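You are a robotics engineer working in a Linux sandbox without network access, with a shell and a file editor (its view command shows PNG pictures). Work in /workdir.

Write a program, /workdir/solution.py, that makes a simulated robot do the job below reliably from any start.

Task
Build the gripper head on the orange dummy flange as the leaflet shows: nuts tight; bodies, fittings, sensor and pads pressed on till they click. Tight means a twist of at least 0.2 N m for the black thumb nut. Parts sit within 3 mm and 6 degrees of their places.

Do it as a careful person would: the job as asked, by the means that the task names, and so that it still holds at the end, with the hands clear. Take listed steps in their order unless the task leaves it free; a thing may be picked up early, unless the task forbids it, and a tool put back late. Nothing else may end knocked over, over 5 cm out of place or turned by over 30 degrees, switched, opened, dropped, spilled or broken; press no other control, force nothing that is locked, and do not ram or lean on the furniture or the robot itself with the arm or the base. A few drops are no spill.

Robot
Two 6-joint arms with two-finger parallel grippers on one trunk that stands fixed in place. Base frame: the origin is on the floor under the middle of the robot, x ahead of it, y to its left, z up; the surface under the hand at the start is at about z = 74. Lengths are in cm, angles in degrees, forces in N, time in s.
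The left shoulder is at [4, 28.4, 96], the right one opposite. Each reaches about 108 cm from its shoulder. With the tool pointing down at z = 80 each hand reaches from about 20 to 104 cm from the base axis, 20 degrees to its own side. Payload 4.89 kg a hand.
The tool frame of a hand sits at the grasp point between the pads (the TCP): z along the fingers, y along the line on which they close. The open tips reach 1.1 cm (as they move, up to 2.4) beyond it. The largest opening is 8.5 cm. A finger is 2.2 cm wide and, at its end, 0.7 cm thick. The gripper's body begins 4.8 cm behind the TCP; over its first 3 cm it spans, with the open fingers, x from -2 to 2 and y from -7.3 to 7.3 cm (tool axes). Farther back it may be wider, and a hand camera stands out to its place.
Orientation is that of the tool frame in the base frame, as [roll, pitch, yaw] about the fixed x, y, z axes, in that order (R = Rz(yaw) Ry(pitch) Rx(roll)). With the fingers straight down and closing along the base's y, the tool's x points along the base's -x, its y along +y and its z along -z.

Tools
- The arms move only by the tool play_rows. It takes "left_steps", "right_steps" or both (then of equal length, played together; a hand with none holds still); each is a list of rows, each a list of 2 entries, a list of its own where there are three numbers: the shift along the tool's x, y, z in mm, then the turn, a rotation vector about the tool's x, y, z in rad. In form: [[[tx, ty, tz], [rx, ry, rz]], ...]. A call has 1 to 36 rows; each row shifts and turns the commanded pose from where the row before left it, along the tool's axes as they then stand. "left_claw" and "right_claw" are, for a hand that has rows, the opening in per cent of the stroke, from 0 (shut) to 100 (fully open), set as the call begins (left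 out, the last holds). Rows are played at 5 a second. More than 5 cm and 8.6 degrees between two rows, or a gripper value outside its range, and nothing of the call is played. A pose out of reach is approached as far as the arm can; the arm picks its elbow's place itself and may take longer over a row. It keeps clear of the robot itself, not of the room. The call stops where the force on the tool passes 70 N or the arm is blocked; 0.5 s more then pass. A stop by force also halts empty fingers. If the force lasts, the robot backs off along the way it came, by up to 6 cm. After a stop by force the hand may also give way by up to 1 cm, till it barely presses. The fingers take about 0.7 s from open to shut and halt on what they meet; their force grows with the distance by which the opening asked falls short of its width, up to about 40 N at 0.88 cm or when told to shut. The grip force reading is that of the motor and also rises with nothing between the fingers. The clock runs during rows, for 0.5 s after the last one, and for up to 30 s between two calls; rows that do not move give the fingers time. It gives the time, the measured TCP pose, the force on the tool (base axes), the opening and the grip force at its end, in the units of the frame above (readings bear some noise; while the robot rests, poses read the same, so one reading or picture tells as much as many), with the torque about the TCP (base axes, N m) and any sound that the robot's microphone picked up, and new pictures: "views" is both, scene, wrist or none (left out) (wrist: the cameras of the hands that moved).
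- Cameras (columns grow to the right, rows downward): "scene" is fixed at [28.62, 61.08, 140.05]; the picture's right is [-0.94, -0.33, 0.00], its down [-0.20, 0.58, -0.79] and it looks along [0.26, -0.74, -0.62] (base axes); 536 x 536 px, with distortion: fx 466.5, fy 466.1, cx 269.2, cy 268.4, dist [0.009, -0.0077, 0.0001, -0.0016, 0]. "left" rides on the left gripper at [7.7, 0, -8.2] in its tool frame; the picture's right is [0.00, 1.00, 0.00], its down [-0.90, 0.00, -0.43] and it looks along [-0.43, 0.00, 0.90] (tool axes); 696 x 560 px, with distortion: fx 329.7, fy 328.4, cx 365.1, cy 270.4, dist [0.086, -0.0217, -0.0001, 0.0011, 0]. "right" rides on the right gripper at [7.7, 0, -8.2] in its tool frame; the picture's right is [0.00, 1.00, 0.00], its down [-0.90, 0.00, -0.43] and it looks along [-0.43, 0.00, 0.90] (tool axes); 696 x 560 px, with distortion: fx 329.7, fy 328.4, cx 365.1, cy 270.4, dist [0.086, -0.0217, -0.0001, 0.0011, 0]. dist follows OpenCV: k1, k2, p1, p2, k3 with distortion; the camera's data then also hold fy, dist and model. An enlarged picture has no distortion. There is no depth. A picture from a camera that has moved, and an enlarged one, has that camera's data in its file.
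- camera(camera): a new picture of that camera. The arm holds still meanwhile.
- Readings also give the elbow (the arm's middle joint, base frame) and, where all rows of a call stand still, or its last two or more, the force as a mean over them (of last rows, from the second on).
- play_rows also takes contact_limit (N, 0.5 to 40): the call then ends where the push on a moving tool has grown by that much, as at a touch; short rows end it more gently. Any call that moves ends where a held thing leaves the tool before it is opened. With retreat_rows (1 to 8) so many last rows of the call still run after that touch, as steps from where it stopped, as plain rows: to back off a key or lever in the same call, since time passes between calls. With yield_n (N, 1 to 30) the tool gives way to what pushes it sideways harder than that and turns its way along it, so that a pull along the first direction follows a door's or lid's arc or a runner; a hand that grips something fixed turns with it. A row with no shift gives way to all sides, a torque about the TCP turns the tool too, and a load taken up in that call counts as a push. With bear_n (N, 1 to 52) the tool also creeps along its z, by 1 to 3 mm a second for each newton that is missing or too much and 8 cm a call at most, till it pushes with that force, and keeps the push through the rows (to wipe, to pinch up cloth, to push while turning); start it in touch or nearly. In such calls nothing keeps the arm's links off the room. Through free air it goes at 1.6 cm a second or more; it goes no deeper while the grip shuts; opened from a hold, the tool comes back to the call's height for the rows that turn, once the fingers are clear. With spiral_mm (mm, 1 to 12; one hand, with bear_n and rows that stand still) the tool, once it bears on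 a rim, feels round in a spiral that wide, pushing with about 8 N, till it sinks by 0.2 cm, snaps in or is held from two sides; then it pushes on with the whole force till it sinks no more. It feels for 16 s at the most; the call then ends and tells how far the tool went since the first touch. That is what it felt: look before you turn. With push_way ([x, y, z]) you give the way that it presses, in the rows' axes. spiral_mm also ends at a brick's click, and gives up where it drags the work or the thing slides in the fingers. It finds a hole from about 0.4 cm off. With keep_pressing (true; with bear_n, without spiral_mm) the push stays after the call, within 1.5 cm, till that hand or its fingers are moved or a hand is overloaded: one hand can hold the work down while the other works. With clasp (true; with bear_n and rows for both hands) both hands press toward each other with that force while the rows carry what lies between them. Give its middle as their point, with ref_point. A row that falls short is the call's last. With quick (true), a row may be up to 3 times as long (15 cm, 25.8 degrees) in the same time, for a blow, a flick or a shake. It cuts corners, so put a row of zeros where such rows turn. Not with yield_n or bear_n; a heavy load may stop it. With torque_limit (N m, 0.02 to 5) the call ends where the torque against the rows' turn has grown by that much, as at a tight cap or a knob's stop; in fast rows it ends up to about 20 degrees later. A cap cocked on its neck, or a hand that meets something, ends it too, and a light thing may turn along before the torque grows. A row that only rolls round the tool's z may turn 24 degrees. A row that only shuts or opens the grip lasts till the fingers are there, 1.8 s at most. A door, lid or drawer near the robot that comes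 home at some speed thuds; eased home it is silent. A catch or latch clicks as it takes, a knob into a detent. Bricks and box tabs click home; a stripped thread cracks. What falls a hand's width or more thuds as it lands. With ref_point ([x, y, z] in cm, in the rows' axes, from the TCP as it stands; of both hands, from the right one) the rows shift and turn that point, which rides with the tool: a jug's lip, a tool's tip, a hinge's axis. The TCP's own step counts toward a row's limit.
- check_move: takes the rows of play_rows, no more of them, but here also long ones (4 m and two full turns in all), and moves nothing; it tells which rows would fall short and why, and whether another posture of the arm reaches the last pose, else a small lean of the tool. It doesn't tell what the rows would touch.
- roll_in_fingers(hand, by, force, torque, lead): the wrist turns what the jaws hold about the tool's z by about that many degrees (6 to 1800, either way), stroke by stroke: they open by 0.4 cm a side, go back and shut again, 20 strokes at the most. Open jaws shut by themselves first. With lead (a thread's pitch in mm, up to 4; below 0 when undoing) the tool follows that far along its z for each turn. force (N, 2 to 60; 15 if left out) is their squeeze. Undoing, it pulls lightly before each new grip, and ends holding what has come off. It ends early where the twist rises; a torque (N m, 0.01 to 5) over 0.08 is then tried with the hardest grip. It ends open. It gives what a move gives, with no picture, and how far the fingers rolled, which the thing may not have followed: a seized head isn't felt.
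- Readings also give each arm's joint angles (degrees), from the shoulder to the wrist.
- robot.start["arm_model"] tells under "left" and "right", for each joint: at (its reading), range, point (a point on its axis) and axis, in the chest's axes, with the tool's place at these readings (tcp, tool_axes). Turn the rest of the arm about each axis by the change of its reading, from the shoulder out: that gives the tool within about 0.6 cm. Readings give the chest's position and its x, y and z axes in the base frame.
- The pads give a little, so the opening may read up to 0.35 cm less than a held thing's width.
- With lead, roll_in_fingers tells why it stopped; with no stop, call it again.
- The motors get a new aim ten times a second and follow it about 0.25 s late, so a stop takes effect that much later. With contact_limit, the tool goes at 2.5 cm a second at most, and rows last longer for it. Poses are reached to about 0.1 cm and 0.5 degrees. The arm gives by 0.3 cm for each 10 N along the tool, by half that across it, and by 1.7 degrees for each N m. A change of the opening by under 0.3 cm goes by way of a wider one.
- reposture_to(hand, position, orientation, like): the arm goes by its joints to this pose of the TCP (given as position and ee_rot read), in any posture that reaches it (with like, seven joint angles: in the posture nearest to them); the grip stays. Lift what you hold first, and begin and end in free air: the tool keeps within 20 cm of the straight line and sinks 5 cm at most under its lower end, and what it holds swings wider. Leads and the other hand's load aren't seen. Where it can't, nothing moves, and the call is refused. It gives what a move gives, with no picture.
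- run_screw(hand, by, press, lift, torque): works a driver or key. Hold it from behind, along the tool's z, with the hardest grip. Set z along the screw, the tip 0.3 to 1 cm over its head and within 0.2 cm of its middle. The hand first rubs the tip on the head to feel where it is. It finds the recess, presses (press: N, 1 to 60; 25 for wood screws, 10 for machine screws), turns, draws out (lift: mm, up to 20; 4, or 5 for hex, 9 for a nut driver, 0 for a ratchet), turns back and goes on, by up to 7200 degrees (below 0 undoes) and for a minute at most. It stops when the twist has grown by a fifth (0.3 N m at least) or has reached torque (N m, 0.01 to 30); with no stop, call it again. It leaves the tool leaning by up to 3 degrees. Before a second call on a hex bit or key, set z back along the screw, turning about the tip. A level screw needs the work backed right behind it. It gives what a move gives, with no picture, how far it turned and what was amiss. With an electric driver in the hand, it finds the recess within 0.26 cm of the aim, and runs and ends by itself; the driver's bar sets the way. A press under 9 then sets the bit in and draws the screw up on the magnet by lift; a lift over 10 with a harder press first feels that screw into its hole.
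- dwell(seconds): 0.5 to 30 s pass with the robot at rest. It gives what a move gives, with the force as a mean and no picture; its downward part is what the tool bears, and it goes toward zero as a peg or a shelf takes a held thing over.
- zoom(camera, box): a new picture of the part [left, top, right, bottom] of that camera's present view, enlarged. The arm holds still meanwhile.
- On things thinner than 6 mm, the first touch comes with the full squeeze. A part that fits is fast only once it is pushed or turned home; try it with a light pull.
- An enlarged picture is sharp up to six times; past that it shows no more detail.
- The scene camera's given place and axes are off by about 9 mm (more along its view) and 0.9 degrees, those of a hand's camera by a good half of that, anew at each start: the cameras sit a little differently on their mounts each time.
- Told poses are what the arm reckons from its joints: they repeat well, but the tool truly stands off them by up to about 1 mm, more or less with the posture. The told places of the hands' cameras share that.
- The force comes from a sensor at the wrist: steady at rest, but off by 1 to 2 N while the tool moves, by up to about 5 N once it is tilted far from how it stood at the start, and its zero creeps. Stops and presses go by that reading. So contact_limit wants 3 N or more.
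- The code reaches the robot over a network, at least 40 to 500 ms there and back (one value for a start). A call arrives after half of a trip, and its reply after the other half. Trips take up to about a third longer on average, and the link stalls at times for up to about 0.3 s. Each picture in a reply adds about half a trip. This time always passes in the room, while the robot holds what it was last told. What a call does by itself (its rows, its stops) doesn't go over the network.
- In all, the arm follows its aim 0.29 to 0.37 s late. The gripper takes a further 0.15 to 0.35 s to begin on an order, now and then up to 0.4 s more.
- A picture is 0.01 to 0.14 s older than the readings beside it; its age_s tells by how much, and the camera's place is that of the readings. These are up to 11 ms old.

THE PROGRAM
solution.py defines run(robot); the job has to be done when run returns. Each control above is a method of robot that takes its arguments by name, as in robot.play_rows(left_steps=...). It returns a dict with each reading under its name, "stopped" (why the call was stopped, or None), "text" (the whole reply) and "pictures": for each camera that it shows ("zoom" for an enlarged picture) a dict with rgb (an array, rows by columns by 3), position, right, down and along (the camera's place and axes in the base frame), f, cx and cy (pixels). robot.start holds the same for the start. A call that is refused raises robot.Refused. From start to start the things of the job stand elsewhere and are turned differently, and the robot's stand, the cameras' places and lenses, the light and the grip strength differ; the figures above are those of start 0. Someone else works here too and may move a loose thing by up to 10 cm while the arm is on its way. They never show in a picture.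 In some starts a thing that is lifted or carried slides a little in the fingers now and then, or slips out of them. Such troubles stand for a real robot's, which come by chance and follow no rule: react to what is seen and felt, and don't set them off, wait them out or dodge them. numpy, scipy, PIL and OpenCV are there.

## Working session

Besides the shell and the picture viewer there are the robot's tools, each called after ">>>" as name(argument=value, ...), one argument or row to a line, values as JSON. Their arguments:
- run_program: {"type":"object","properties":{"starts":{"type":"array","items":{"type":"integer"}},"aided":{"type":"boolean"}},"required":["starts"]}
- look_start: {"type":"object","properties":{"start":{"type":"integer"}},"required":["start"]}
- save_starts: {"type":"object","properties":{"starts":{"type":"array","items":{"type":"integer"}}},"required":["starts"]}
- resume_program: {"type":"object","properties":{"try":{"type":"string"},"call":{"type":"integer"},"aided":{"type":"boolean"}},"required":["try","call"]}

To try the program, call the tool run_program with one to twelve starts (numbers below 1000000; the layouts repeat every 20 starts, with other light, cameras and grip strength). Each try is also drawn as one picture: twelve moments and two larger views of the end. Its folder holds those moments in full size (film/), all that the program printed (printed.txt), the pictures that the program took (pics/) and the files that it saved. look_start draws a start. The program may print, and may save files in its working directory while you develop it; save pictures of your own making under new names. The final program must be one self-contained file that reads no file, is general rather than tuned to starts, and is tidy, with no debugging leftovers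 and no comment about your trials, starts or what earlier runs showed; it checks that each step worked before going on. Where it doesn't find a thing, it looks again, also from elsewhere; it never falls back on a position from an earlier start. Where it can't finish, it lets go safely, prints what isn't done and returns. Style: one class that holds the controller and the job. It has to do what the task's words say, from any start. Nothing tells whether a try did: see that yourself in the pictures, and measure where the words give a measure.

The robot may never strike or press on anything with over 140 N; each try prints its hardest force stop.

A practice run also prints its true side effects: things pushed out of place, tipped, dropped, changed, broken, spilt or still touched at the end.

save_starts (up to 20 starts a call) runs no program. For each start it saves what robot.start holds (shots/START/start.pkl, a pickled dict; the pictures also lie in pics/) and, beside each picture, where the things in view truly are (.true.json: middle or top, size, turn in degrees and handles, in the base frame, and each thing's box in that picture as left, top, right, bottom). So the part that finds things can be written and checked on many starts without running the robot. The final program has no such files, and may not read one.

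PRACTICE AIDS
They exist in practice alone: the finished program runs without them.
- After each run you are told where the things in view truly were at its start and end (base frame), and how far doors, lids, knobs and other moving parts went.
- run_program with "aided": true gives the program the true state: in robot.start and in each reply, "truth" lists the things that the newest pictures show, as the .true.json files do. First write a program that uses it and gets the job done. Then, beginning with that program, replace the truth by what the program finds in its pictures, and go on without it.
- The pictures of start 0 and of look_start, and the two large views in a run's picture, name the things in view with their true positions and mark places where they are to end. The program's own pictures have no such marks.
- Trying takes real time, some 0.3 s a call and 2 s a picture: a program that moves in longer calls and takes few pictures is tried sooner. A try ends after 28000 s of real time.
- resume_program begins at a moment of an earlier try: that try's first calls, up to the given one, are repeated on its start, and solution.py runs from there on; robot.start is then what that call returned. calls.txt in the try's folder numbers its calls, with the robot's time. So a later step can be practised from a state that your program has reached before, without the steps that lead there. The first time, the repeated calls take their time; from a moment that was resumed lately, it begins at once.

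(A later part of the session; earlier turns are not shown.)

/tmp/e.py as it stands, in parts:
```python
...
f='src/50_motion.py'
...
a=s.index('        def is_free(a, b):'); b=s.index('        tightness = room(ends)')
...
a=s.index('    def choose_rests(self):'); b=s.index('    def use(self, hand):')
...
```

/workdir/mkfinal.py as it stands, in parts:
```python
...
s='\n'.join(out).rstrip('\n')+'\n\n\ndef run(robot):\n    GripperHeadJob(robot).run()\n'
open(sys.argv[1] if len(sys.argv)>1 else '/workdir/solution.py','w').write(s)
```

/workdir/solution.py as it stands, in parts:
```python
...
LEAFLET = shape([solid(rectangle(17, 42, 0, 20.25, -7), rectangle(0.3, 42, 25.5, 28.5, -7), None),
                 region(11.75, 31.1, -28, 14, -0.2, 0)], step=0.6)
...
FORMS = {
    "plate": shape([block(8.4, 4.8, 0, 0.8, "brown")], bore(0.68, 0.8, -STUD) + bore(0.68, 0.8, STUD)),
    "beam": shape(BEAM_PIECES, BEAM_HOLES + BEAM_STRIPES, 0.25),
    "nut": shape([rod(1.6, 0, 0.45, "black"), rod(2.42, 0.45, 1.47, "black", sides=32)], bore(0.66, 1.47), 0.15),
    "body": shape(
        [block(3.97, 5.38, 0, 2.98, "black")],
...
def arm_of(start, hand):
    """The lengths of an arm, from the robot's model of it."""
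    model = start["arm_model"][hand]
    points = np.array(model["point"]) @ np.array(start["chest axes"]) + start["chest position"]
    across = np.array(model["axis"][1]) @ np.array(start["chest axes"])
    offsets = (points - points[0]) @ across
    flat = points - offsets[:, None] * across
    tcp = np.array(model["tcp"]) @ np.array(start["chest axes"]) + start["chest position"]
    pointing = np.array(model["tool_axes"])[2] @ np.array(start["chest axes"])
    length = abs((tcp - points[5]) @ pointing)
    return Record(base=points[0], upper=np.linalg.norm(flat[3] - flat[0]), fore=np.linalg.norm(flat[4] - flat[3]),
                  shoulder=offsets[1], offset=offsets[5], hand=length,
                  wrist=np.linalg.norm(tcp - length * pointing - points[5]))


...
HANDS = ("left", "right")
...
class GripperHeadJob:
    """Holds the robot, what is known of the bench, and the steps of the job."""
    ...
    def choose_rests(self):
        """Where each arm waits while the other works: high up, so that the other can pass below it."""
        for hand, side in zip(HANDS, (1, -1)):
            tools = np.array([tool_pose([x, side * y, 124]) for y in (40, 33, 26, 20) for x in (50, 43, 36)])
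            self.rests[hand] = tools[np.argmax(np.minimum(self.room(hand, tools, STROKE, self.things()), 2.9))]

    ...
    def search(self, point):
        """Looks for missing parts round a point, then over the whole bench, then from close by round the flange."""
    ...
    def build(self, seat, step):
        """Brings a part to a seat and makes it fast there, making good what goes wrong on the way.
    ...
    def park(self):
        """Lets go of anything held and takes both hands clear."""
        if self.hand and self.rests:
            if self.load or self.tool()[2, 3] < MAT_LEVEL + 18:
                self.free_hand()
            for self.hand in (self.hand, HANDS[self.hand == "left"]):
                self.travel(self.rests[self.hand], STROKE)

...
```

View /workdir/v/b.png

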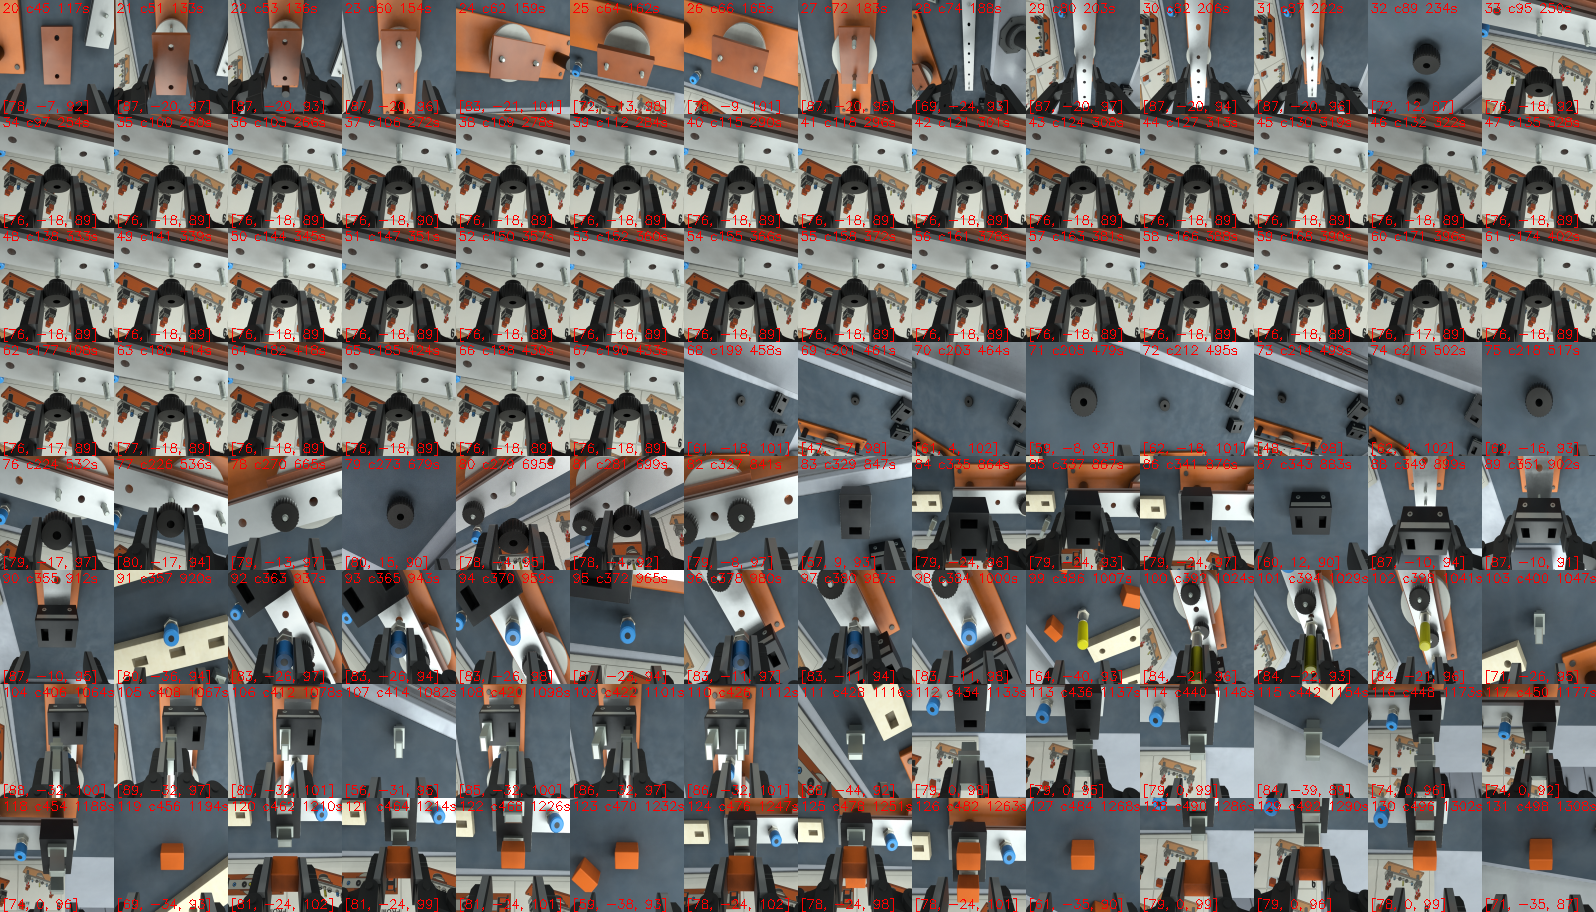

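View /workdir/v/a.png

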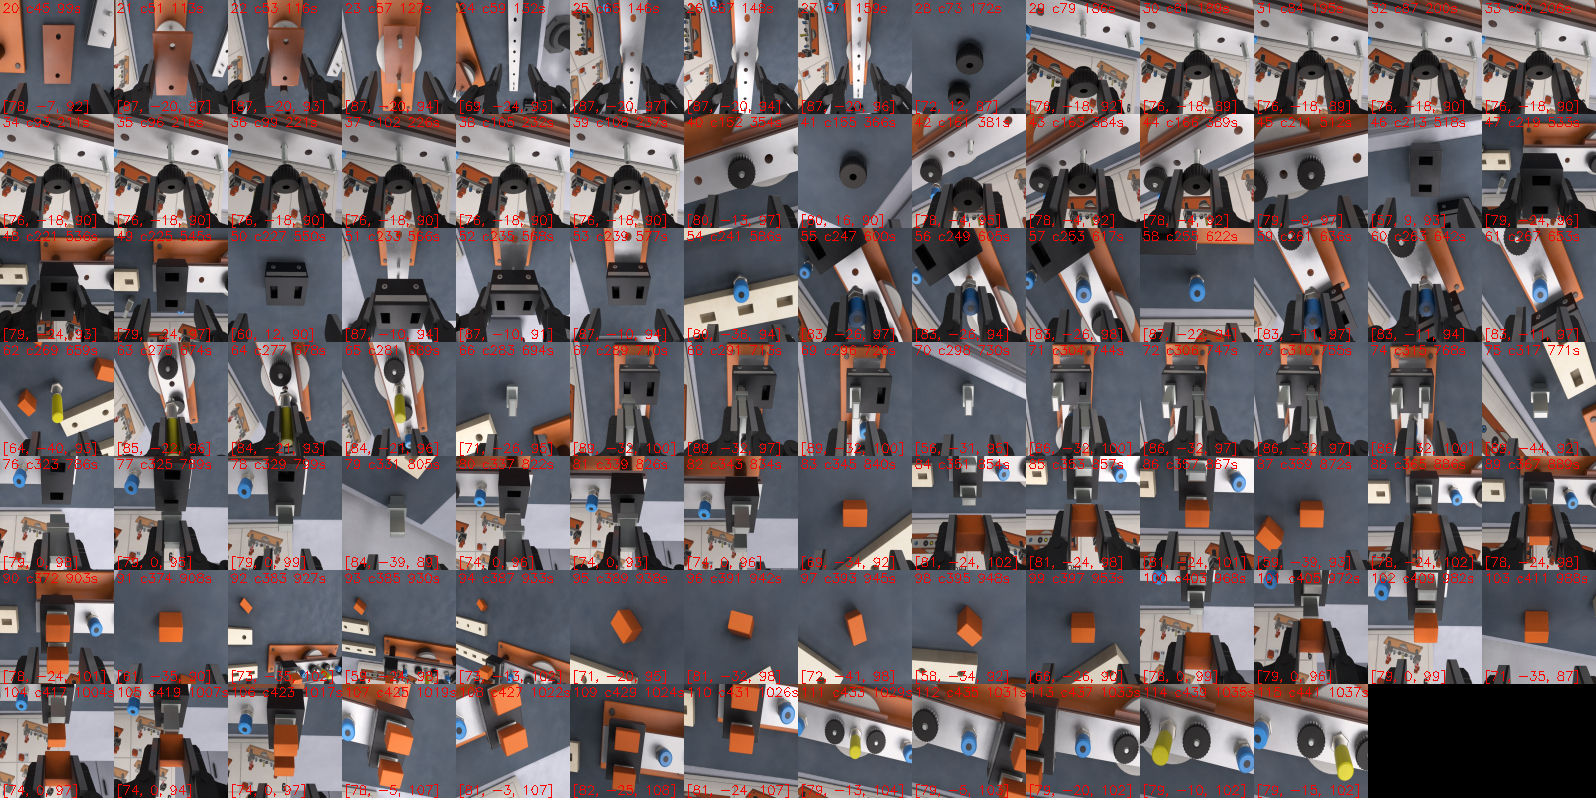

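```bash
cd /workdir && cat x_exp.py; sed -n '/NAMED =/,$p' x_log.py | head -60; cat t_213b.py | head -20
```

```text
DROPS = {}; UPTO = 1; CHANCE = 0.35
def provoke(job):
    rng = np.random.default_rng(int(np.sum(job.robot.start['pictures']['scene']['rgb'], dtype=np.int64))); done = Counter(); carry = job.carry
    def dropping(goal):
        k = len(job.mounted); kind = job.load.kind
        poses = job.route(goal, job.gap())
        if done[k] < DROPS.get(kind, 0) and poses is not None:
            done[k] += 1
            if rng.random() < CHANCE:
                n = int(rng.integers(0, len(poses) + 1))
                if n: job.follow(poses[:n])
                rest = list(poses[n:n + 4]) or [poses[-1]]
                job.follow(rest, min(job.gap() + 2.5, 8.5)); job.play([STILL] * 3); job.glide(shift(z=3) @ job.tool()); job.play([STILL], 0)
                P('   PROVOKED', kind, n, len(poses), fm(apply(inverse(job.bench), job.tool()[:3, 3]), 1)); job.check_load()
        carry(goal)
    job.carry = dropping
    build = job.build
    def limited(seat, step):
        if len(job.mounted) >= UPTO: raise RuntimeError('dev abort')
        build(seat, step)
    if UPTO < 17: job.build = limited
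def run(robot):
    for c in ('scene', 'left', 'right'):
        if c not in robot.start['pictures']: robot.start['pictures'][c] = robot.camera(camera=c)['pictures'][c]
    job = GripperHeadJob(robot); instrument(job); provoke(job)
    try:
        job.run()
    except Exception:
        P(traceback.format_exc()); print(traceback.format_exc()[-300:] if 'dev abort' not in traceback.format_exc() else 'ABORT')
    print('mounted', len(job.mounted), 'clicks', job.clicks, 'calls', LOG.n, 'cpu', round(time.process_time())); dump(job)
NAMED = dict(FORMS, FLANGE=FLANGE, LEAFLET=LEAFLET, PLAIN_BEAM=PLAIN_BEAM)
class Saver(pickle.Pickler):
    def persistent_id(self, o): return next((k for k, f in NAMED.items() if f is o), None) if type(o) is Record else None
class Loader(pickle.Unpickler):
    def persistent_load(self, k): return NAMED[k]
def save_state():
    job = LOG.job
    Saver(open(f'state{LOG.n}.pk', 'wb')).dump({k: getattr(job, k) for k in 'corrections rests seats bench flanges leaflet loose mounted hand load clicks'.split()})
def PLAN(seat, pl):
    LOG.kind = seat.kind; save_state(); LOG.plans = getattr(LOG, 'plans', []) + [len(LOG.job.mounted)]
    if LOG.plans.count(LOG.plans[-1]) > 11: raise RuntimeError('dev abort')
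    P('==', LOG.n, seat.kind, pl and f'{pl.part.kind} lean {lean(pl.part.pose):.0f} {pl.hand} cost {pl.cost:.0f} w {pl.width} slopes {180 - lean(pl.take):.0f},{180 - lean(pl.put):.0f} from {fm(middle_of(pl.part),1)}' + (' DETOUR' if pl.goal is not seat else ''))
def instrument(job):
    LOG.file = open('log.txt', 'w'); LOG.job = job; job.goal = None; LOG.kind = ''
    call, hv, rec = job.call, job.hand_view, job.recover
    def logged(name, **k):
        LOG.n += 1
        try: r = call(name, **k)
        except Exception as e: P(LOG.n, name, 'RAISED', e); raise
        heard = ' '.join(l for l in (r.get('text') or '').split('\n') if l.startswith('heard'))
        if name in ('camera', 'zoom'):
            t = r.get('truth'); LOG.truth = t['things'] if isinstance(t, dict) else t
            if heard: P(LOG.n, name, heard)
            return r
        h = job.hand; T = job.measured()
        opts = ' '.join(f'{a.replace(h+"_","")[:4]}={len(b) if a.endswith("steps") else round(b,2) if isinstance(b,float) else b}' for a, b in k.items() if a not in ('hand', 'push_way', 'ref_point'))
        where = fm(T[:3, 3], 1) if job.goal is None else 'off' + fm(T[:3, 3] - job.goal[:3, 3])
        P(f'{LOG.n} {r["time_s"]:.0f}s {h[0]} {"" if name=="play_rows" else name} {opts} {where} F{fm(r[h+"_wrist_force"],1)} g{r[h+"_finger_gap"]:.2f}' + (f' T{r[h+"_ft_torque"][2]}' if 'torque_limit' in k else ''), 'STOP ' + re.sub(r' \(.*? hand\)|stopped in |; the commanded.*| on the tool changed.*| grew by the.*', '', r['stopped'])[:70] if r['stopped'] else '', heard)
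        return r
    def hand_view(hand, picture):
        v = hv(hand, picture); v.number = len(LOG.views); p = dict(picture); p['rgb'] = cv2.imencode('.png', picture['rgb'])[1]
        LOG.views.append(dict(hand=hand, pic=p, gap=job.gap(hand), tag='', tool=job.tool(hand), call=LOG.n, truth=LOG.truth)); return v
    def recover(*a):
        save_state(); return rec(*a)
    job.call, job.hand_view, job.recover = logged, hand_view, recover
def dump(job):
    pickle.dump(LOG.views, open('log.pk', 'wb'))
    pickle.dump(dict(notes=LOG.notes, corr=job.corrections, flanges=job.flanges, bench=job.bench, leaflet=job.leaflet and job.leaflet.pose), open('notes.pk', 'wb'))
from t_228 import *
def surv_job(r,n=0):
    s=int(r.split('_')[1]); st=pickle.load(open(f'shots/{s%20}/start.pkl','rb')); job=GripperHeadJob(Record(start=st))
    job.flanges,job.bench,lp,parts,cr,cl=pickle.load(open(rdir(r)+'/surv.pk','rb')); job.leaflet=Record(form=LEAFLET,pose=lp); job.choose_rests()
    job.corrections={'left':cl,'right':cr}
    for seat in job.seats: seat.pose,seat.seen_by=job.flanges['left']@seat.place,'left'
    job.loose=[Record(kind=k,form=FORMS[k],pose=p) for k,p in parts]
    for seat in job.seats[:n]:
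        job.mounted.append(seat); job.forget(min((p for p in job.loose if p.kind==seat.kind),key=lambda p:lean(p.pose)))
    return job
if __name__=='__main__':
  for r in ('028_213','030_213','030_233'):
    job=surv_job(r,7); print(r)
    for p in job.loose:
        if p.kind in('fitting','sensor'): print('  ',p.kind,fm(middle_of(p)),fm(p.pose[:3,2]))
    f=[p for p in job.loose if p.kind=='fitting'][0]; s=[p for p in job.loose if p.kind=='sensor'][0]
    print('  ',job.taking_cost(f,job.things(f)),job.taking_cost(f,job.things(f,s)),job.taking_cost(s,job.things(s)))
    chain(job)
```

```bash
cd /workdir && python - <<'EOF'
import pickle,numpy as np
fl,bench,lp,parts,cr,cl=pickle.load(open('runs/033_start256/surv.pk','rb'))
st=pickle.load(open('shots/256/start.pkl','rb'))
import json
def j(o): return json.loads(json.dumps(o,default=lambda a:a.tolist()))
S=j(dict(fl=fl,bench=bench,lp=lp,pads=[p for k,p in parts if k=='pad'],cr=cr,cl=cl,am=st['arm_model']))
print(len(S['pads']))
s=open('final_039.py').read()
s=s[:s.index('def run(robot)')]+f'''S={S!r}
def run(robot):
    robot.start.setdefault("arm_model",S["am"]); robot.start.setdefault("pictures",{{}})
    for c in ("left","right"):
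        if c not in robot.start["pictures"]: robot.start["pictures"][c]=robot.camera(camera=c)["pictures"][c]
    job=GripperHeadJob(robot); A=np.array
    job.mount_offsets={{h:[np.zeros(3)]*9 for h in HANDS}}
    job.flanges={{h:A(f) for h,f in S["fl"].items()}}; job.bench=A(S["bench"]); job.leaflet=Record(form=LEAFLET,pose=A(S["lp"])); job.corrections=dict(left=A(S["cl"]),right=A(S["cr"])); job.choose_rests()
    for seat in job.seats: seat.pose,seat.seen_by=job.flanges["right"]@seat.place,"right"
    job.loose=[Record(kind="pad",form=FORMS["pad"],pose=A(p)) for p in S["pads"]]; job.mounted=job.seats[:12]; job.clicks=5; job.hand="right"
    for n in ("advance","recover","take","set_down","mount","nudge"):
        def w(*a,n=n,f=getattr(job,n)):
            print(n,job.leeway,job.reply["time_s"],getattr(a[0],"cost",""))
            try: return f(*a)
            except Setback as e: print("  !!",e); raise
        setattr(job,n,w)
    try:
        job.search(A([92.7,-23.3,75])); job.build(job.seats[12],job.advance)
    finally: job.park()
'''
open('solution.py','w').write(s)
EOF
```

```text
4
```

>>> resume_program(
  try="033_start256",
  call=385,
)

```text
start 256: the program ran to its end; ended at 1113 s after 71 calls; force stops 0; side effects: none; picture: runs/040_start256/film.png
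truly, at the start (base frame, cm): brown adapter plate middle [77.5, 0.9, 74.6], turned 92.0 degrees; gripper beam middle [69.9, -15.9, 75.3], turned -95.0 degrees; steel jaw middle [77.9, -28.9, 76.5], turned 161.0 degrees; steel jaw middle [63.4, -28.7, 76.5], turned -159.0 degrees; steel jaw middle [94.5, -33.2, 76.5], turned 150.0 degrees; steel jaw middle [92.1, -52.2, 76.5], turned 32.0 degrees; black thumb nut middle [84.8, 19.6, 74.9], turned 44.0 degrees; black gripper body middle [64.3, 8.2, 75.7], turned 82.0 degrees; blue air fitting middle [87.4, -37.4, 76.1], turned -89.0 degrees; orange finger pad middle [75.4, -38.3, 75.3], turned -126.0 degrees; orange finger pad middle [68.0, -44.5, 75.3], turned 37.0 degrees; black thumb nut middle [89.9, 21.5, 74.9], turned 7.0 degrees; black gripper body middle [71.9, 12.4, 75.7], turned -177.0 degrees; blue air fitting middle [94.3, -21.8, 76.1], turned -43.0 degrees; orange finger pad middle [74.8, -49.7, 75.3], turned -165.0 degrees; orange finger pad middle [66.8, -40.0, 75.3], turned -100.0 degrees
truly, at the end (base frame, cm): brown adapter plate middle [87.0, -12.0, 79.2], turned 90.0 degrees; gripper beam middle [87.0, -12.0, 80.7], turned -90.0 degrees; steel jaw middle [88.7, -24.2, 84.9], turned -90.0 degrees; steel jaw middle [85.5, -24.1, 84.9], turned -90.0 degrees; steel jaw middle [85.4, 0.3, 84.9], turned 90.0 degrees; steel jaw middle [88.6, 0.3, 84.9], turned 90.0 degrees; black thumb nut middle [87.0, -14.8, 81.7], turned 11.0 degrees; black gripper body middle [87.0, -24.2, 82.5], turned 90.0 degrees; blue air fitting middle [87.0, -19.4, 81.9], turned -16.0 degrees; orange finger pad middle [75.4, -38.3, 75.3], turned -126.0 degrees; orange finger pad middle [68.0, -44.5, 75.3], turned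 37.0 degrees; black thumb nut middle [87.0, -9.2, 81.7], turned -62.0 degrees; black gripper body middle [87.0, 0.2, 82.5], turned -90.0 degrees; blue air fitting middle [87.0, -4.6, 81.9], turned 16.0 degrees; orange finger pad middle [74.8, -49.7, 75.3], turned -165.0 degrees; orange finger pad middle [66.8, -40.0, 75.3], turned -100.0 degrees
advance 0.0 929.6 
  !! the part cannot be reached
recover 0.0 929.6 
advance 0.0 958.8 
  !! the part cannot be reached
recover 0.05 958.8 
advance 0.1 982.5 
take 0.1 982.5 107.86176577731462
  !! the part slipped out of the fingers
  !! the part slipped out of the fingers
recover 0.15000000000000002 999.9 
advance 0.2 1009.4 
take 0.2 1009.4 117.84148545314187
set_down 0.2 1033.2 117.84148545314187
  !! there is no way to carry the part
  !! there is no way to carry the part
recover 0.25 1033.2 
advance 0.3 1065.4 
take 0.3 1065.4 30.50973380161693
mount 0.3 1090.1 30.50973380161693
```

```bash
cd /workdir && cp final_039.py solution.py && cmp solution.py runs/039_start276/solution.py && echo restored
```

```text
restored
```

>>> run_program(
  starts=[272,273,274,275,277,278,279,283,289,290,291,296],
)

```text
start 272: the program ran to its end; ended at 1103 s after 454 calls; force stops 0; side effects: none; picture: runs/041_start272/film.png
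truly, at the start (base frame, cm): brown adapter plate middle [47.0, -19.8, 74.6], turned -57.0 degrees; gripper beam middle [32.6, -23.8, 75.3], turned -91.0 degrees; steel jaw middle [55.2, -42.0, 76.5], turned -128.0 degrees; steel jaw middle [43.0, -45.2, 76.5], turned -175.0 degrees; steel jaw middle [41.2, -49.9, 76.5], turned 77.0 degrees; steel jaw middle [38.6, -54.2, 76.5], turned -57.0 degrees; black thumb nut middle [53.2, 2.0, 74.9], turned 22.0 degrees; black gripper body middle [45.6, 3.4, 75.7], turned 86.0 degrees; blue air fitting middle [46.3, -60.6, 76.1], turned -154.0 degrees; orange finger pad middle [46.8, -32.0, 75.3], turned -10.0 degrees; orange finger pad middle [38.0, -19.2, 75.3], turned 149.0 degrees; black thumb nut middle [67.2, -1.7, 74.9], turned 2.0 degrees; black gripper body middle [40.2, -7.3, 75.7], turned -137.0 degrees; blue air fitting middle [64.8, -31.2, 76.1], turned -77.0 degrees; orange finger pad middle [44.9, -27.6, 75.3], turned -175.0 degrees; orange finger pad middle [47.9, -37.5, 75.3], turned 1.0 degrees
truly, at the end (base frame, cm): brown adapter plate middle [57.0, -21.9, 79.2], turned -90.0 degrees; gripper beam middle [56.9, -22.0, 80.7], turned -90.0 degrees; steel jaw middle [55.3, -34.2, 84.9], turned 89.0 degrees; steel jaw middle [58.5, -34.2, 84.9], turned 90.0 degrees; steel jaw middle [55.4, -9.8, 84.9], turned 90.0 degrees; steel jaw middle [58.6, -9.8, 84.9], turned 89.0 degrees; black thumb nut middle [57.0, -24.8, 81.7], turned -7.0 degrees; black gripper body middle [56.9, -34.2, 82.5], turned 90.0 degrees; blue air fitting middle [57.0, -14.6, 81.9], turned -45.0 degrees; orange finger pad middle [55.3, -34.2, 86.5], turned -91.0 degrees; orange finger pad middle [55.4, -9.8, 86.5], turned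 90.0 degrees; black thumb nut middle [57.0, -19.2, 81.7], turned -20.0 degrees; black gripper body middle [57.0, -9.8, 82.5], turned -90.0 degrees; blue air fitting middle [56.9, -29.4, 81.9], turned -133.0 degrees; orange finger pad middle [58.5, -34.2, 86.5], turned -90.0 degrees; orange finger pad middle [58.6, -9.8, 86.5], turned 89.0 degrees

start 273: the program ran to its end; ended at 1141 s after 458 calls; force stops 0; side effects: none; picture: runs/041_start273/film.png
truly, at the start (base frame, cm): brown adapter plate middle [49.2, 27.1, 74.6], turned -18.0 degrees; gripper beam middle [53.6, -10.8, 75.3], turned -90.0 degrees; steel jaw middle [66.4, -32.3, 76.5], turned -136.0 degrees; steel jaw middle [59.4, -5.5, 76.5], turned -67.0 degrees; steel jaw middle [48.0, -26.1, 76.5], turned 102.0 degrees; steel jaw middle [64.2, -49.7, 76.5], turned 44.0 degrees; black thumb nut middle [65.8, 16.0, 74.9], turned 164.0 degrees; black gripper body middle [46.8, -5.3, 75.7], turned -73.0 degrees; blue air fitting middle [49.4, -39.0, 76.1], turned 5.0 degrees; orange finger pad middle [55.2, -50.7, 75.3], turned -41.0 degrees; orange finger pad middle [54.2, -35.1, 75.3], turned 162.0 degrees; black thumb nut middle [72.9, -7.8, 74.9], turned -20.0 degrees; black gripper body middle [54.7, 15.2, 75.7], turned -31.0 degrees; blue air fitting middle [56.6, -43.5, 75.0], turned -90.0 degrees; orange finger pad middle [61.1, -15.8, 75.3], turned 10.0 degrees; orange finger pad middle [45.7, -15.8, 75.3], turned 97.0 degrees
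truly, at the end (base frame, cm): brown adapter plate middle [67.0, -12.0, 79.2], turned -90.0 degrees; gripper beam middle [67.1, -12.0, 80.7], turned -90.0 degrees; steel jaw middle [68.7, 0.2, 84.9], turned -90.0 degrees; steel jaw middle [68.7, -24.2, 84.9], turned -90.0 degrees; steel jaw middle [65.4, -24.2, 84.9], turned 90.0 degrees; steel jaw middle [65.5, 0.2, 84.9], turned 90.0 degrees; black thumb nut middle [67.0, -14.8, 81.7], turned 130.0 degrees; black gripper body middle [67.1, -24.2, 82.5], turned -90.0 degrees; blue air fitting middle [67.1, -19.4, 81.9], turned 79.0 degrees; orange finger pad middle [65.5, 0.2, 86.5], turned -91.0 degrees; orange finger pad middle [65.4, -24.2, 86.5], turned 90.0 degrees; black thumb nut middle [67.0, -9.2, 81.7], turned -29.0 degrees; black gripper body middle [67.1, 0.2, 82.5], turned -90.0 degrees; blue air fitting middle [67.1, -4.6, 81.9], turned 142.0 degrees; orange finger pad middle [68.7, 0.2, 86.5], turned 90.0 degrees; orange finger pad middle [68.7, -24.2, 86.5], turned 90.0 degrees

start 274: the program ran to its end; ended at 1105 s after 456 calls; force stops 0; side effects: none; picture: runs/041_start274/film.png
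truly, at the start (base frame, cm): brown adapter plate middle [31.7, 18.1, 74.6], turned -177.0 degrees; gripper beam middle [32.9, -3.9, 75.3], turned -96.0 degrees; steel jaw middle [29.0, -33.0, 76.5], turned 156.0 degrees; steel jaw middle [32.5, -25.4, 76.5], turned -80.0 degrees; steel jaw middle [42.3, -22.9, 76.5], turned -110.0 degrees; steel jaw middle [31.4, -39.2, 76.5], turned -144.0 degrees; black thumb nut middle [26.1, 3.0, 74.9], turned -173.0 degrees; black gripper body middle [45.1, 23.6, 75.7], turned 62.0 degrees; blue air fitting middle [26.7, -28.5, 76.1], turned -92.0 degrees; orange finger pad middle [33.7, -30.8, 75.3], turned 146.0 degrees; orange finger pad middle [53.1, -20.0, 75.3], turned 92.0 degrees; black thumb nut middle [25.0, 12.3, 74.9], turned 110.0 degrees; black gripper body middle [43.7, 8.8, 75.7], turned -142.0 degrees; orange finger pad middle [54.0, -30.7, 75.3], turned -69.0 degrees; orange finger pad middle [43.4, -46.3, 75.3], turned 90.0 degrees; yellow sensor middle [41.0, -52.0, 77.3], turned -5.0 degrees
truly, at the end (base frame, cm): brown adapter plate middle [47.0, -11.9, 79.2], turned 90.0 degrees; gripper beam middle [47.0, -12.1, 80.7], turned -90.0 degrees; steel jaw middle [48.6, -24.2, 84.9], turned 90.0 degrees; steel jaw middle [45.4, -24.3, 84.9], turned -90.0 degrees; steel jaw middle [45.4, 0.1, 84.9], turned -90.0 degrees; steel jaw middle [48.7, 0.1, 84.9], turned -90.0 degrees; black thumb nut middle [47.0, -14.8, 81.7], turned 135.0 degrees; black gripper body middle [47.0, 0.1, 82.5], turned 90.0 degrees; blue air fitting middle [47.0, -19.5, 81.9], turned -87.0 degrees; orange finger pad middle [48.6, -24.2, 86.5], turned 90.0 degrees; orange finger pad middle [45.4, 0.1, 86.5], turned 90.0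 degrees; black thumb nut middle [47.0, -9.2, 81.7], turned 82.0 degrees; black gripper body middle [47.0, -24.3, 82.5], turned 90.0 degrees; blue air fitting middle [47.0, -4.7, 81.9], turned 27.0 degrees; orange finger pad middle [48.7, 0.1, 86.5], turned -90.0 degrees; orange finger pad middle [45.4, -24.3, 86.5], turned 89.0 degrees

start 275: the program ran to its end; ended at 1010 s after 417 calls; force stops 0; side effects: none; picture: runs/041_start275/film.png
truly, at the start (base frame, cm): brown adapter plate middle [51.6, 15.7, 74.6], turned -118.0 degrees; gripper beam middle [48.4, -11.7, 75.3], turned -89.0 degrees; steel jaw middle [54.3, -29.6, 76.5], turned 66.0 degrees; steel jaw middle [53.9, -11.9, 76.5], turned 53.0 degrees; steel jaw middle [45.6, -33.0, 76.5], turned 47.0 degrees; steel jaw middle [43.1, -25.4, 76.5], turned 93.0 degrees; black thumb nut middle [41.6, 3.8, 74.9], turned 144.0 degrees; black gripper body middle [55.1, -3.2, 75.7], turned 5.0 degrees; blue air fitting middle [50.5, -34.4, 76.1], turned -58.0 degrees; orange finger pad middle [72.4, -46.0, 75.3], turned -175.0 degrees; orange finger pad middle [50.6, -44.0, 75.3], turned 148.0 degrees; black thumb nut middle [35.9, 14.5, 74.8], turned -1.0 degrees; black gripper body middle [66.1, 13.4, 75.7], turned -161.0 degrees; blue air fitting middle [70.4, -39.1, 76.1], turned -150.0 degrees; orange finger pad middle [40.4, -47.0, 75.3], turned 144.0 degrees; orange finger pad middle [47.3, -48.5, 75.3], turned 139.0 degrees
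truly, at the end (base frame, cm): brown adapter plate middle [62.0, -12.0, 79.2], turned 90.0 degrees; gripper beam middle [62.0, -12.0, 80.7], turned -90.0 degrees; steel jaw middle [60.4, -24.2, 84.9], turned 90.0 degrees; steel jaw middle [63.7, 0.1, 84.9], turned 90.0 degrees; steel jaw middle [60.5, 0.2, 84.9], turned 90.0 degrees; steel jaw middle [63.6, -24.2, 84.9], turned 89.0 degrees; black thumb nut middle [62.0, -14.8, 81.7], turned 63.0 degrees; black gripper body middle [62.1, 0.2, 82.5], turned 90.0 degrees; blue air fitting middle [62.0, -19.4, 81.9], turned 14.0 degrees; orange finger pad middle [60.5, 0.2, 86.5], turned -91.0 degrees; orange finger pad middle [63.6, -24.2, 86.5], turned 89.0 degrees; black thumb nut middle [62.0, -9.2, 81.7], turned -49.0 degrees; black gripper body middle [62.0, -24.2, 82.5], turned 90.0 degrees; blue air fitting middle [62.1, -4.6, 81.9], turned -75.0 degrees; orange finger pad middle [60.4, -24.2, 86.5], turned 90.0 degrees; orange finger pad middle [63.7, 0.1, 86.5], turned 90.0 degrees

start 277: the program ran to its end; ended at 1047 s after 436 calls; force stops 0; side effects: none; picture: runs/041_start277/film.png
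truly, at the start (base frame, cm): brown adapter plate middle [57.7, 2.6, 74.6], turned -38.0 degrees; gripper beam middle [50.3, -20.9, 75.3], turned -94.0 degrees; steel jaw middle [74.1, -31.8, 76.5], turned -137.0 degrees; steel jaw middle [43.5, -55.2, 76.5], turned 110.0 degrees; steel jaw middle [50.5, -43.6, 76.5], turned 141.0 degrees; steel jaw middle [74.0, -51.3, 76.5], turned -107.0 degrees; black thumb nut middle [74.0, -6.0, 74.9], turned 82.0 degrees; black gripper body middle [70.1, 9.4, 75.7], turned -37.0 degrees; blue air fitting middle [55.8, -51.8, 76.1], turned -79.0 degrees; orange finger pad middle [43.6, -31.0, 75.3], turned -114.0 degrees; orange finger pad middle [44.7, -17.8, 75.3], turned -118.0 degrees; black thumb nut middle [46.6, 3.6, 74.9], turned 144.0 degrees; black gripper body middle [56.1, 14.0, 75.7], turned 136.0 degrees; blue air fitting middle [52.7, -56.1, 76.1], turned -75.0 degrees; orange finger pad middle [59.2, -16.1, 75.3], turned 99.0 degrees; orange finger pad middle [57.6, -39.3, 75.3], turned 103.0 degrees
truly, at the end (base frame, cm): brown adapter plate middle [67.0, -22.0, 79.2], turned -90.0 degrees; gripper beam middle [67.0, -22.0, 80.7], turned -90.0 degrees; steel jaw middle [65.4, -9.8, 84.9], turned -90.0 degrees; steel jaw middle [68.6, -9.8, 84.9], turned -90.0 degrees; steel jaw middle [68.6, -34.1, 84.9], turned 90.0 degrees; steel jaw middle [65.5, -34.1, 84.9], turned -90.0 degrees; black thumb nut middle [67.0, -24.8, 81.7], turned 47.0 degrees; black gripper body middle [67.0, -34.2, 82.5], turned -90.0 degrees; blue air fitting middle [67.0, -14.6, 81.9], turned 19.0 degrees; orange finger pad middle [68.6, -34.1, 86.5], turned -90.0 degrees; orange finger pad middle [65.5, -34.1, 86.5], turned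 -90.0 degrees; black thumb nut middle [67.0, -19.2, 81.7], turned 106.0 degrees; black gripper body middle [67.0, -9.8, 82.5], turned 90.0 degrees; blue air fitting middle [67.0, -29.4, 81.9], turned -103.0 degrees; orange finger pad middle [68.6, -9.8, 86.5], turned 90.0 degrees; orange finger pad middle [65.4, -9.8, 86.5], turned 90.0 degrees

start 278: the program ran to its end; ended at 957 s after 406 calls; force stops 0; side effects: none; picture: runs/041_start278/film.png
truly, at the start (base frame, cm): brown adapter plate middle [78.4, 9.5, 74.6], turned -169.0 degrees; gripper beam middle [62.0, -18.4, 75.3], turned -89.0 degrees; steel jaw middle [55.0, -33.5, 76.5], turned -138.0 degrees; steel jaw middle [60.6, -45.6, 76.5], turned -134.0 degrees; steel jaw middle [70.0, -30.3, 76.5], turned -112.0 degrees; steel jaw middle [91.2, -53.5, 76.3], turned 28.0 degrees; black thumb nut middle [68.1, -5.6, 74.9], turned -29.0 degrees; black gripper body middle [69.5, -14.2, 75.7], turned -172.0 degrees; blue air fitting middle [64.2, -51.8, 76.1], turned 159.0 degrees; orange finger pad middle [86.7, -49.1, 75.3], turned 89.0 degrees; orange finger pad middle [65.5, -41.6, 75.3], turned 166.0 degrees; black thumb nut middle [83.3, -9.7, 74.9], turned 27.0 degrees; black gripper body middle [67.6, 23.4, 75.6], turned 10.0 degrees; blue air fitting middle [85.3, -43.4, 76.1], turned 6.0 degrees; orange finger pad middle [65.8, -45.5, 75.3], turned -58.0 degrees; orange finger pad middle [68.6, -54.5, 75.3], turned -44.0 degrees
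truly, at the end (base frame, cm): brown adapter plate middle [77.0, -17.1, 79.2], turned -90.0 degrees; gripper beam middle [77.0, -17.0, 80.7], turned -90.0 degrees; steel jaw middle [78.6, -4.8, 84.9], turned -90.0 degrees; steel jaw middle [75.4, -29.2, 84.9], turned -90.0 degrees; steel jaw middle [78.7, -29.2, 84.9], turned -90.0 degrees; steel jaw middle [75.3, -4.8, 84.9], turned 90.0 degrees; black thumb nut middle [77.0, -19.8, 81.7], turned -65.0 degrees; black gripper body middle [77.0, -29.2, 82.5], turned 90.0 degrees; blue air fitting middle [77.0, -9.6, 81.9], turned -120.0 degrees; orange finger pad middle [78.6, -4.8, 86.5], turned -91.0 degrees; orange finger pad middle [78.7, -29.2, 86.5], turned 90.0 degrees; black thumb nut middle [77.0, -14.2, 81.7], turned 23.0 degrees; black gripper body middle [77.0, -4.8, 82.5], turned 90.0 degrees; blue air fitting middle [77.0, -24.4, 81.9], turned 70.0 degrees; orange finger pad middle [75.4, -29.2, 86.5], turned -90.0 degrees; orange finger pad middle [75.3, -4.8, 86.5], turned 90.0 degrees

start 279: the program ran to its end; ended at 1430 s after 574 calls; force stops 0; side effects: none; picture: runs/041_start279/film.png
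truly, at the start (base frame, cm): brown adapter plate middle [45.1, 14.5, 74.6], turned 48.0 degrees; gripper beam middle [41.5, -11.7, 75.3], turned 68.0 degrees; steel jaw middle [68.8, -29.6, 76.5], turned -89.0 degrees; steel jaw middle [49.2, -51.9, 76.5], turned -29.0 degrees; steel jaw middle [41.7, -35.2, 76.5], turned 73.0 degrees; steel jaw middle [49.2, -33.9, 76.5], turned -168.0 degrees; black thumb nut middle [69.4, -11.6, 74.9], turned -14.0 degrees; black gripper body middle [64.9, 3.8, 75.7], turned -71.0 degrees; blue air fitting middle [41.8, -43.1, 76.1], turned -160.0 degrees; orange finger pad middle [51.9, -19.6, 75.3], turned 127.0 degrees; orange finger pad middle [51.8, -13.0, 75.3], turned 143.0 degrees; black thumb nut middle [52.6, -5.1, 74.9], turned -76.0 degrees; black gripper body middle [60.4, 15.5, 75.7], turned 158.0 degrees; blue air fitting middle [54.2, -33.8, 76.1], turned -136.0 degrees; orange finger pad middle [79.2, -48.5, 75.1], turned -18.0 degrees; orange finger pad middle [42.2, -50.1, 75.3], turned 154.0 degrees
truly, at the end (base frame, cm): brown adapter plate middle [62.1, -16.9, 79.2], turned -90.0 degrees; gripper beam middle [62.1, -17.0, 80.7], turned 91.0 degrees; steel jaw middle [63.7, -29.2, 84.9], turned -90.0 degrees; steel jaw middle [60.4, -4.8, 84.9], turned 91.0 degrees; steel jaw middle [63.6, -4.8, 84.9], turned 90.0 degrees; steel jaw middle [60.5, -29.3, 84.9], turned 90.0 degrees; black thumb nut middle [62.0, -19.8, 81.7], turned -30.0 degrees; black gripper body middle [62.2, -29.2, 82.5], turned -89.0 degrees; blue air fitting middle [62.0, -9.6, 81.9], turned -76.0 degrees; orange finger pad middle [63.7, -29.2, 86.5], turned 90.0 degrees; orange finger pad middle [60.5, -29.3, 86.5], turned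 90.0 degrees; black thumb nut middle [62.0, -14.2, 81.7], turned -108.0 degrees; black gripper body middle [61.9, -4.8, 82.5], turned 91.0 degrees; blue air fitting middle [62.1, -24.4, 81.9], turned -75.0 degrees; orange finger pad middle [60.4, -4.8, 86.5], turned -89.0 degrees; orange finger pad middle [63.6, -4.8, 86.5], turned -90.0 degrees

start 283: the program ran to its end; ended at 1082 s after 429 calls; force stops 0; side effects: none; picture: runs/041_start283/film.png
truly, at the start (base frame, cm): brown adapter plate middle [88.5, 14.3, 74.4], turned -41.0 degrees; gripper beam middle [55.5, -11.6, 75.3], turned -82.0 degrees; steel jaw middle [46.9, -31.0, 76.5], turned -6.0 degrees; steel jaw middle [75.8, -20.7, 76.5], turned -57.0 degrees; steel jaw middle [74.0, -28.2, 76.5], turned 113.0 degrees; steel jaw middle [74.9, -36.1, 76.5], turned -75.0 degrees; black thumb nut middle [63.4, 10.6, 74.9], turned 140.0 degrees; black gripper body middle [49.8, 11.8, 75.7], turned -156.0 degrees; blue air fitting middle [45.8, -22.5, 76.1], turned -61.0 degrees; orange finger pad middle [51.5, -43.7, 75.3], turned 55.0 degrees; orange finger pad middle [74.0, -47.3, 75.3], turned 14.0 degrees; black thumb nut middle [69.3, 16.4, 74.9], turned 19.0 degrees; black gripper body middle [52.6, 32.8, 75.5], turned 38.0 degrees; blue air fitting middle [60.7, -52.8, 76.1], turned 67.0 degrees; orange finger pad middle [66.6, -33.8, 75.3], turned -48.0 degrees; orange finger pad middle [42.3, -32.8, 75.3], turned -48.0 degrees
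truly, at the end (base frame, cm): brown adapter plate middle [67.0, -12.0, 79.2], turned -90.0 degrees; gripper beam middle [67.0, -12.0, 80.7], turned -90.0 degrees; steel jaw middle [68.6, -24.2, 84.9], turned 89.0 degrees; steel jaw middle [65.5, 0.3, 84.9], turned 89.0 degrees; steel jaw middle [68.7, 0.2, 84.9], turned 90.0 degrees; steel jaw middle [65.4, -24.1, 84.9], turned -90.0 degrees; black thumb nut middle [67.0, -14.8, 81.7], turned 103.0 degrees; black gripper body middle [66.9, -24.2, 82.5], turned 89.0 degrees; blue air fitting middle [67.0, -19.4, 81.9], turned -12.0 degrees; orange finger pad middle [68.6, -24.2, 86.5], turned 89.0 degrees; orange finger pad middle [65.5, 0.3, 86.5], turned 89.0 degrees; black thumb nut middle [67.0, -9.2, 81.7], turned -17.0 degrees; black gripper body middle [67.1, 0.2, 82.5], turned 89.0 degrees; blue air fitting middle [67.1, -4.6, 81.9], turned -180.0 degrees; orange finger pad middle [68.7, 0.2, 86.5], turned -90.0 degrees; orange finger pad middle [65.4, -24.1, 86.5], turned -90.0 degrees

start 289: the program ran to its end; ended at 1137 s after 474 calls; force stops 0; side effects: none; picture: runs/041_start289/film.png
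truly, at the start (base frame, cm): brown adapter plate middle [54.3, 26.6, 74.6], turned 128.0 degrees; gripper beam middle [56.7, -9.9, 75.3], turned -56.0 degrees; steel jaw middle [91.8, -48.8, 76.3], turned -118.0 degrees; steel jaw middle [60.6, -35.3, 76.5], turned 49.0 degrees; steel jaw middle [51.2, -29.4, 76.5], turned -71.0 degrees; steel jaw middle [79.2, -14.4, 76.5], turned 51.0 degrees; black thumb nut middle [90.0, 9.2, 74.7], turned -34.0 degrees; black gripper body middle [61.8, 10.9, 75.7], turned -137.0 degrees; blue air fitting middle [56.8, -28.7, 76.1], turned 16.0 degrees; orange finger pad middle [48.5, -37.9, 75.3], turned 31.0 degrees; orange finger pad middle [71.8, -51.5, 75.3], turned 58.0 degrees; black thumb nut middle [72.9, 11.5, 74.9], turned 90.0 degrees; black gripper body middle [52.2, 16.4, 75.7], turned 137.0 degrees; blue air fitting middle [80.4, -28.9, 76.1], turned -31.0 degrees; orange finger pad middle [64.0, -27.0, 75.3], turned 4.0 degrees; orange finger pad middle [70.7, -31.4, 75.3], turned -4.0 degrees
truly, at the end (base frame, cm): brown adapter plate middle [72.1, -11.9, 79.2], turned 90.0 degrees; gripper beam middle [72.0, -12.0, 80.7], turned -89.0 degrees; steel jaw middle [70.3, 0.1, 84.9], turned 91.0 degrees; steel jaw middle [70.5, -24.3, 84.9], turned 91.0 degrees; steel jaw middle [73.7, -24.2, 84.9], turned -89.0 degrees; steel jaw middle [73.4, 0.2, 84.9], turned -90.0 degrees; black thumb nut middle [72.0, -9.2, 81.7], turned -41.0 degrees; black gripper body middle [71.8, 0.2, 82.5], turned -89.0 degrees; blue air fitting middle [71.9, -4.6, 81.9], turned 82.0 degrees; orange finger pad middle [73.7, -24.2, 86.5], turned 91.0 degrees; orange finger pad middle [73.4, 0.2, 86.5], turned 90.0 degrees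; black thumb nut middle [72.0, -14.8, 81.7], turned 54.0 degrees; black gripper body middle [72.1, -24.2, 82.5], turned 91.0 degrees; blue air fitting middle [72.1, -19.4, 81.9], turned 29.0 degrees; orange finger pad middle [70.5, -24.3, 86.5], turned 90.0 degrees; orange finger pad middle [70.3, 0.1, 86.5], turned -89.0 degrees

start 290: the program ran to its end; ended at 1170 s after 451 calls; force stops 0; side effects: none; picture: runs/041_start290/film.png
truly, at the start (base frame, cm): brown adapter plate middle [69.0, 9.3, 74.6], turned 91.0 degrees; gripper beam middle [54.1, -38.8, 75.3], turned -83.0 degrees; steel jaw middle [63.1, -39.9, 76.5], turned -139.0 degrees; steel jaw middle [84.8, -9.8, 76.5], turned 128.0 degrees; steel jaw middle [84.5, -27.5, 76.5], turned 29.0 degrees; steel jaw middle [67.8, -23.3, 76.5], turned 79.0 degrees; black thumb nut middle [85.1, -3.4, 74.9], turned -51.0 degrees; black gripper body middle [61.9, -2.8, 75.7], turned -163.0 degrees; blue air fitting middle [69.1, -49.0, 76.1], turned -168.0 degrees; orange finger pad middle [65.4, -12.4, 75.3], turned 124.0 degrees; orange finger pad middle [83.7, -45.4, 75.3], turned 108.0 degrees; black thumb nut middle [86.1, 7.0, 74.9], turned 55.0 degrees; black gripper body middle [57.0, 19.6, 75.7], turned 147.0 degrees; blue air fitting middle [64.8, -30.3, 76.1], turned -31.0 degrees; orange finger pad middle [55.0, -11.7, 75.3], turned 15.0 degrees; orange finger pad middle [62.6, -34.3, 75.3], turned -19.0 degrees
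truly, at the end (base frame, cm): brown adapter plate middle [77.0, -12.0, 79.2], turned 90.0 degrees; gripper beam middle [77.1, -12.0, 80.7], turned 90.0 degrees; steel jaw middle [75.6, -24.2, 84.9], turned -90.0 degrees; steel jaw middle [75.4, 0.2, 84.9], turned -89.0 degrees; steel jaw middle [78.6, 0.3, 84.9], turned 91.0 degrees; steel jaw middle [78.7, -24.2, 84.9], turned 91.0 degrees; black thumb nut middle [77.0, -14.8, 81.7], turned -87.0 degrees; black gripper body middle [77.0, 0.2, 82.5], turned -89.0 degrees; blue air fitting middle [77.0, -4.6, 81.9], turned -29.0 degrees; orange finger pad middle [78.7, -24.2, 86.5], turned 91.0 degrees; orange finger pad middle [75.4, 0.2, 86.5], turned -89.0 degrees; black thumb nut middle [77.0, -9.2, 81.7], turned 16.0 degrees; black gripper body middle [77.1, -24.2, 82.5], turned 90.0 degrees; blue air fitting middle [77.1, -19.4, 81.9], turned 34.0 degrees; orange finger pad middle [78.6, 0.3, 86.5], turned -89.0 degrees; orange finger pad middle [75.6, -24.2, 86.5], turned -90.0 degrees

start 291: the program ran to its end; ended at 1320 s after 464 calls; force stops 0; side effects: none; picture: runs/041_start291/film.png
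truly, at the start (base frame, cm): brown adapter plate middle [72.3, 22.5, 74.6], turned -151.0 degrees; gripper beam middle [72.0, -11.4, 75.3], turned -90.0 degrees; steel jaw middle [92.0, -14.9, 76.5], turned -146.0 degrees; steel jaw middle [67.1, -28.7, 76.5], turned 172.0 degrees; steel jaw middle [69.1, -46.5, 76.5], turned -87.0 degrees; steel jaw middle [95.5, -25.0, 76.5], turned 79.0 degrees; black thumb nut middle [66.2, -12.8, 74.9], turned -1.0 degrees; black gripper body middle [78.2, 6.4, 75.7], turned 10.0 degrees; blue air fitting middle [79.2, -22.1, 76.1], turned -9.0 degrees; orange finger pad middle [73.2, -33.5, 75.3], turned -144.0 degrees; orange finger pad middle [85.4, -46.0, 75.3], turned -90.0 degrees; black thumb nut middle [94.4, 17.6, 74.9], turned -5.0 degrees; black gripper body middle [86.9, 10.3, 75.7], turned -142.0 degrees; blue air fitting middle [94.5, -51.1, 76.1], turned 6.0 degrees; orange finger pad middle [76.5, -26.3, 75.3], turned -106.0 degrees; orange finger pad middle [94.8, -34.4, 75.3], turned 145.0 degrees
truly, at the end (base frame, cm): brown adapter plate middle [87.0, -12.1, 79.2], turned -90.0 degrees; gripper beam middle [87.1, -11.9, 80.7], turned -90.0 degrees; steel jaw middle [88.7, 0.2, 84.9], turned -90.0 degrees; steel jaw middle [88.7, -24.2, 84.9], turned -90.0 degrees; steel jaw middle [85.4, 0.2, 84.9], turned 91.0 degrees; steel jaw middle [85.5, -24.2, 84.9], turned 90.0 degrees; black thumb nut middle [87.0, -14.8, 81.7], turned -21.0 degrees; black gripper body middle [87.1, -24.1, 82.5], turned -90.0 degrees; blue air fitting middle [87.1, -19.3, 81.9], turned 29.0 degrees; orange finger pad middle [85.5, -24.2, 86.5], turned -90.0 degrees; orange finger pad middle [85.4, 0.2, 86.5], turned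 91.0 degrees; black thumb nut middle [87.0, -9.2, 81.7], turned -61.0 degrees; black gripper body middle [87.1, 0.3, 82.5], turned -90.0 degrees; blue air fitting middle [87.1, -4.5, 81.9], turned 120.0 degrees; orange finger pad middle [88.7, -24.2, 86.5], turned -90.0 degrees; orange finger pad middle [88.7, 0.2, 86.5], turned 90.0 degrees

start 296: the program ran to its end; ended at 1699 s after 705 calls; force stops 0; side effects: none; picture: runs/041_start296/film.png
truly, at the start (base frame, cm): brown adapter plate middle [77.5, 0.9, 74.6], turned 92.0 degrees; gripper beam middle [69.9, -15.9, 75.3], turned -95.0 degrees; steel jaw middle [77.9, -28.9, 76.5], turned 161.0 degrees; steel jaw middle [63.4, -28.7, 76.5], turned -159.0 degrees; steel jaw middle [94.5, -33.2, 76.5], turned 150.0 degrees; steel jaw middle [92.1, -52.2, 76.5], turned 32.0 degrees; black thumb nut middle [84.8, 19.6, 74.9], turned 44.0 degrees; black gripper body middle [64.3, 8.2, 75.7], turned 82.0 degrees; blue air fitting middle [87.4, -37.4, 76.1], turned -89.0 degrees; orange finger pad middle [75.4, -38.3, 75.3], turned -126.0 degrees; orange finger pad middle [68.0, -44.5, 75.3], turned 37.0 degrees; black thumb nut middle [89.9, 21.5, 74.9], turned 7.0 degrees; black gripper body middle [71.9, 12.4, 75.7], turned -177.0 degrees; blue air fitting middle [94.3, -21.8, 76.1], turned -43.0 degrees; orange finger pad middle [74.8, -49.7, 75.3], turned -165.0 degrees; orange finger pad middle [66.8, -40.0, 75.3], turned -100.0 degrees
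truly, at the end (base frame, cm): brown adapter plate middle [87.1, -12.0, 79.2], turned 90.0 degrees; gripper beam middle [87.1, -11.9, 80.7], turned -90.0 degrees; steel jaw middle [88.6, 0.3, 84.9], turned 90.0 degrees; steel jaw middle [88.7, -24.2, 84.9], turned -89.0 degrees; steel jaw middle [85.5, -24.2, 84.9], turned -90.0 degrees; steel jaw middle [85.5, 0.2, 84.9], turned 90.0 degrees; black thumb nut middle [87.0, -14.8, 81.7], turned 8.0 degrees; black gripper body middle [87.1, -24.1, 82.5], turned 90.0 degrees; blue air fitting middle [87.1, -19.3, 81.9], turned -15.0 degrees; orange finger pad middle [88.7, -24.2, 86.5], turned -89.0 degrees; orange finger pad middle [88.6, 0.3, 86.5], turned 90.0 degrees; black thumb nut middle [87.0, -9.2, 81.7], turned -75.0 degrees; black gripper body middle [87.1, 0.3, 82.5], turned -90.0 degrees; blue air fitting middle [87.1, -4.5, 81.9], turned 17.0 degrees; orange finger pad middle [85.5, 0.2, 86.5], turned 90.0 degrees; orange finger pad middle [85.5, -24.2, 86.5], turned -89.0 degrees
```

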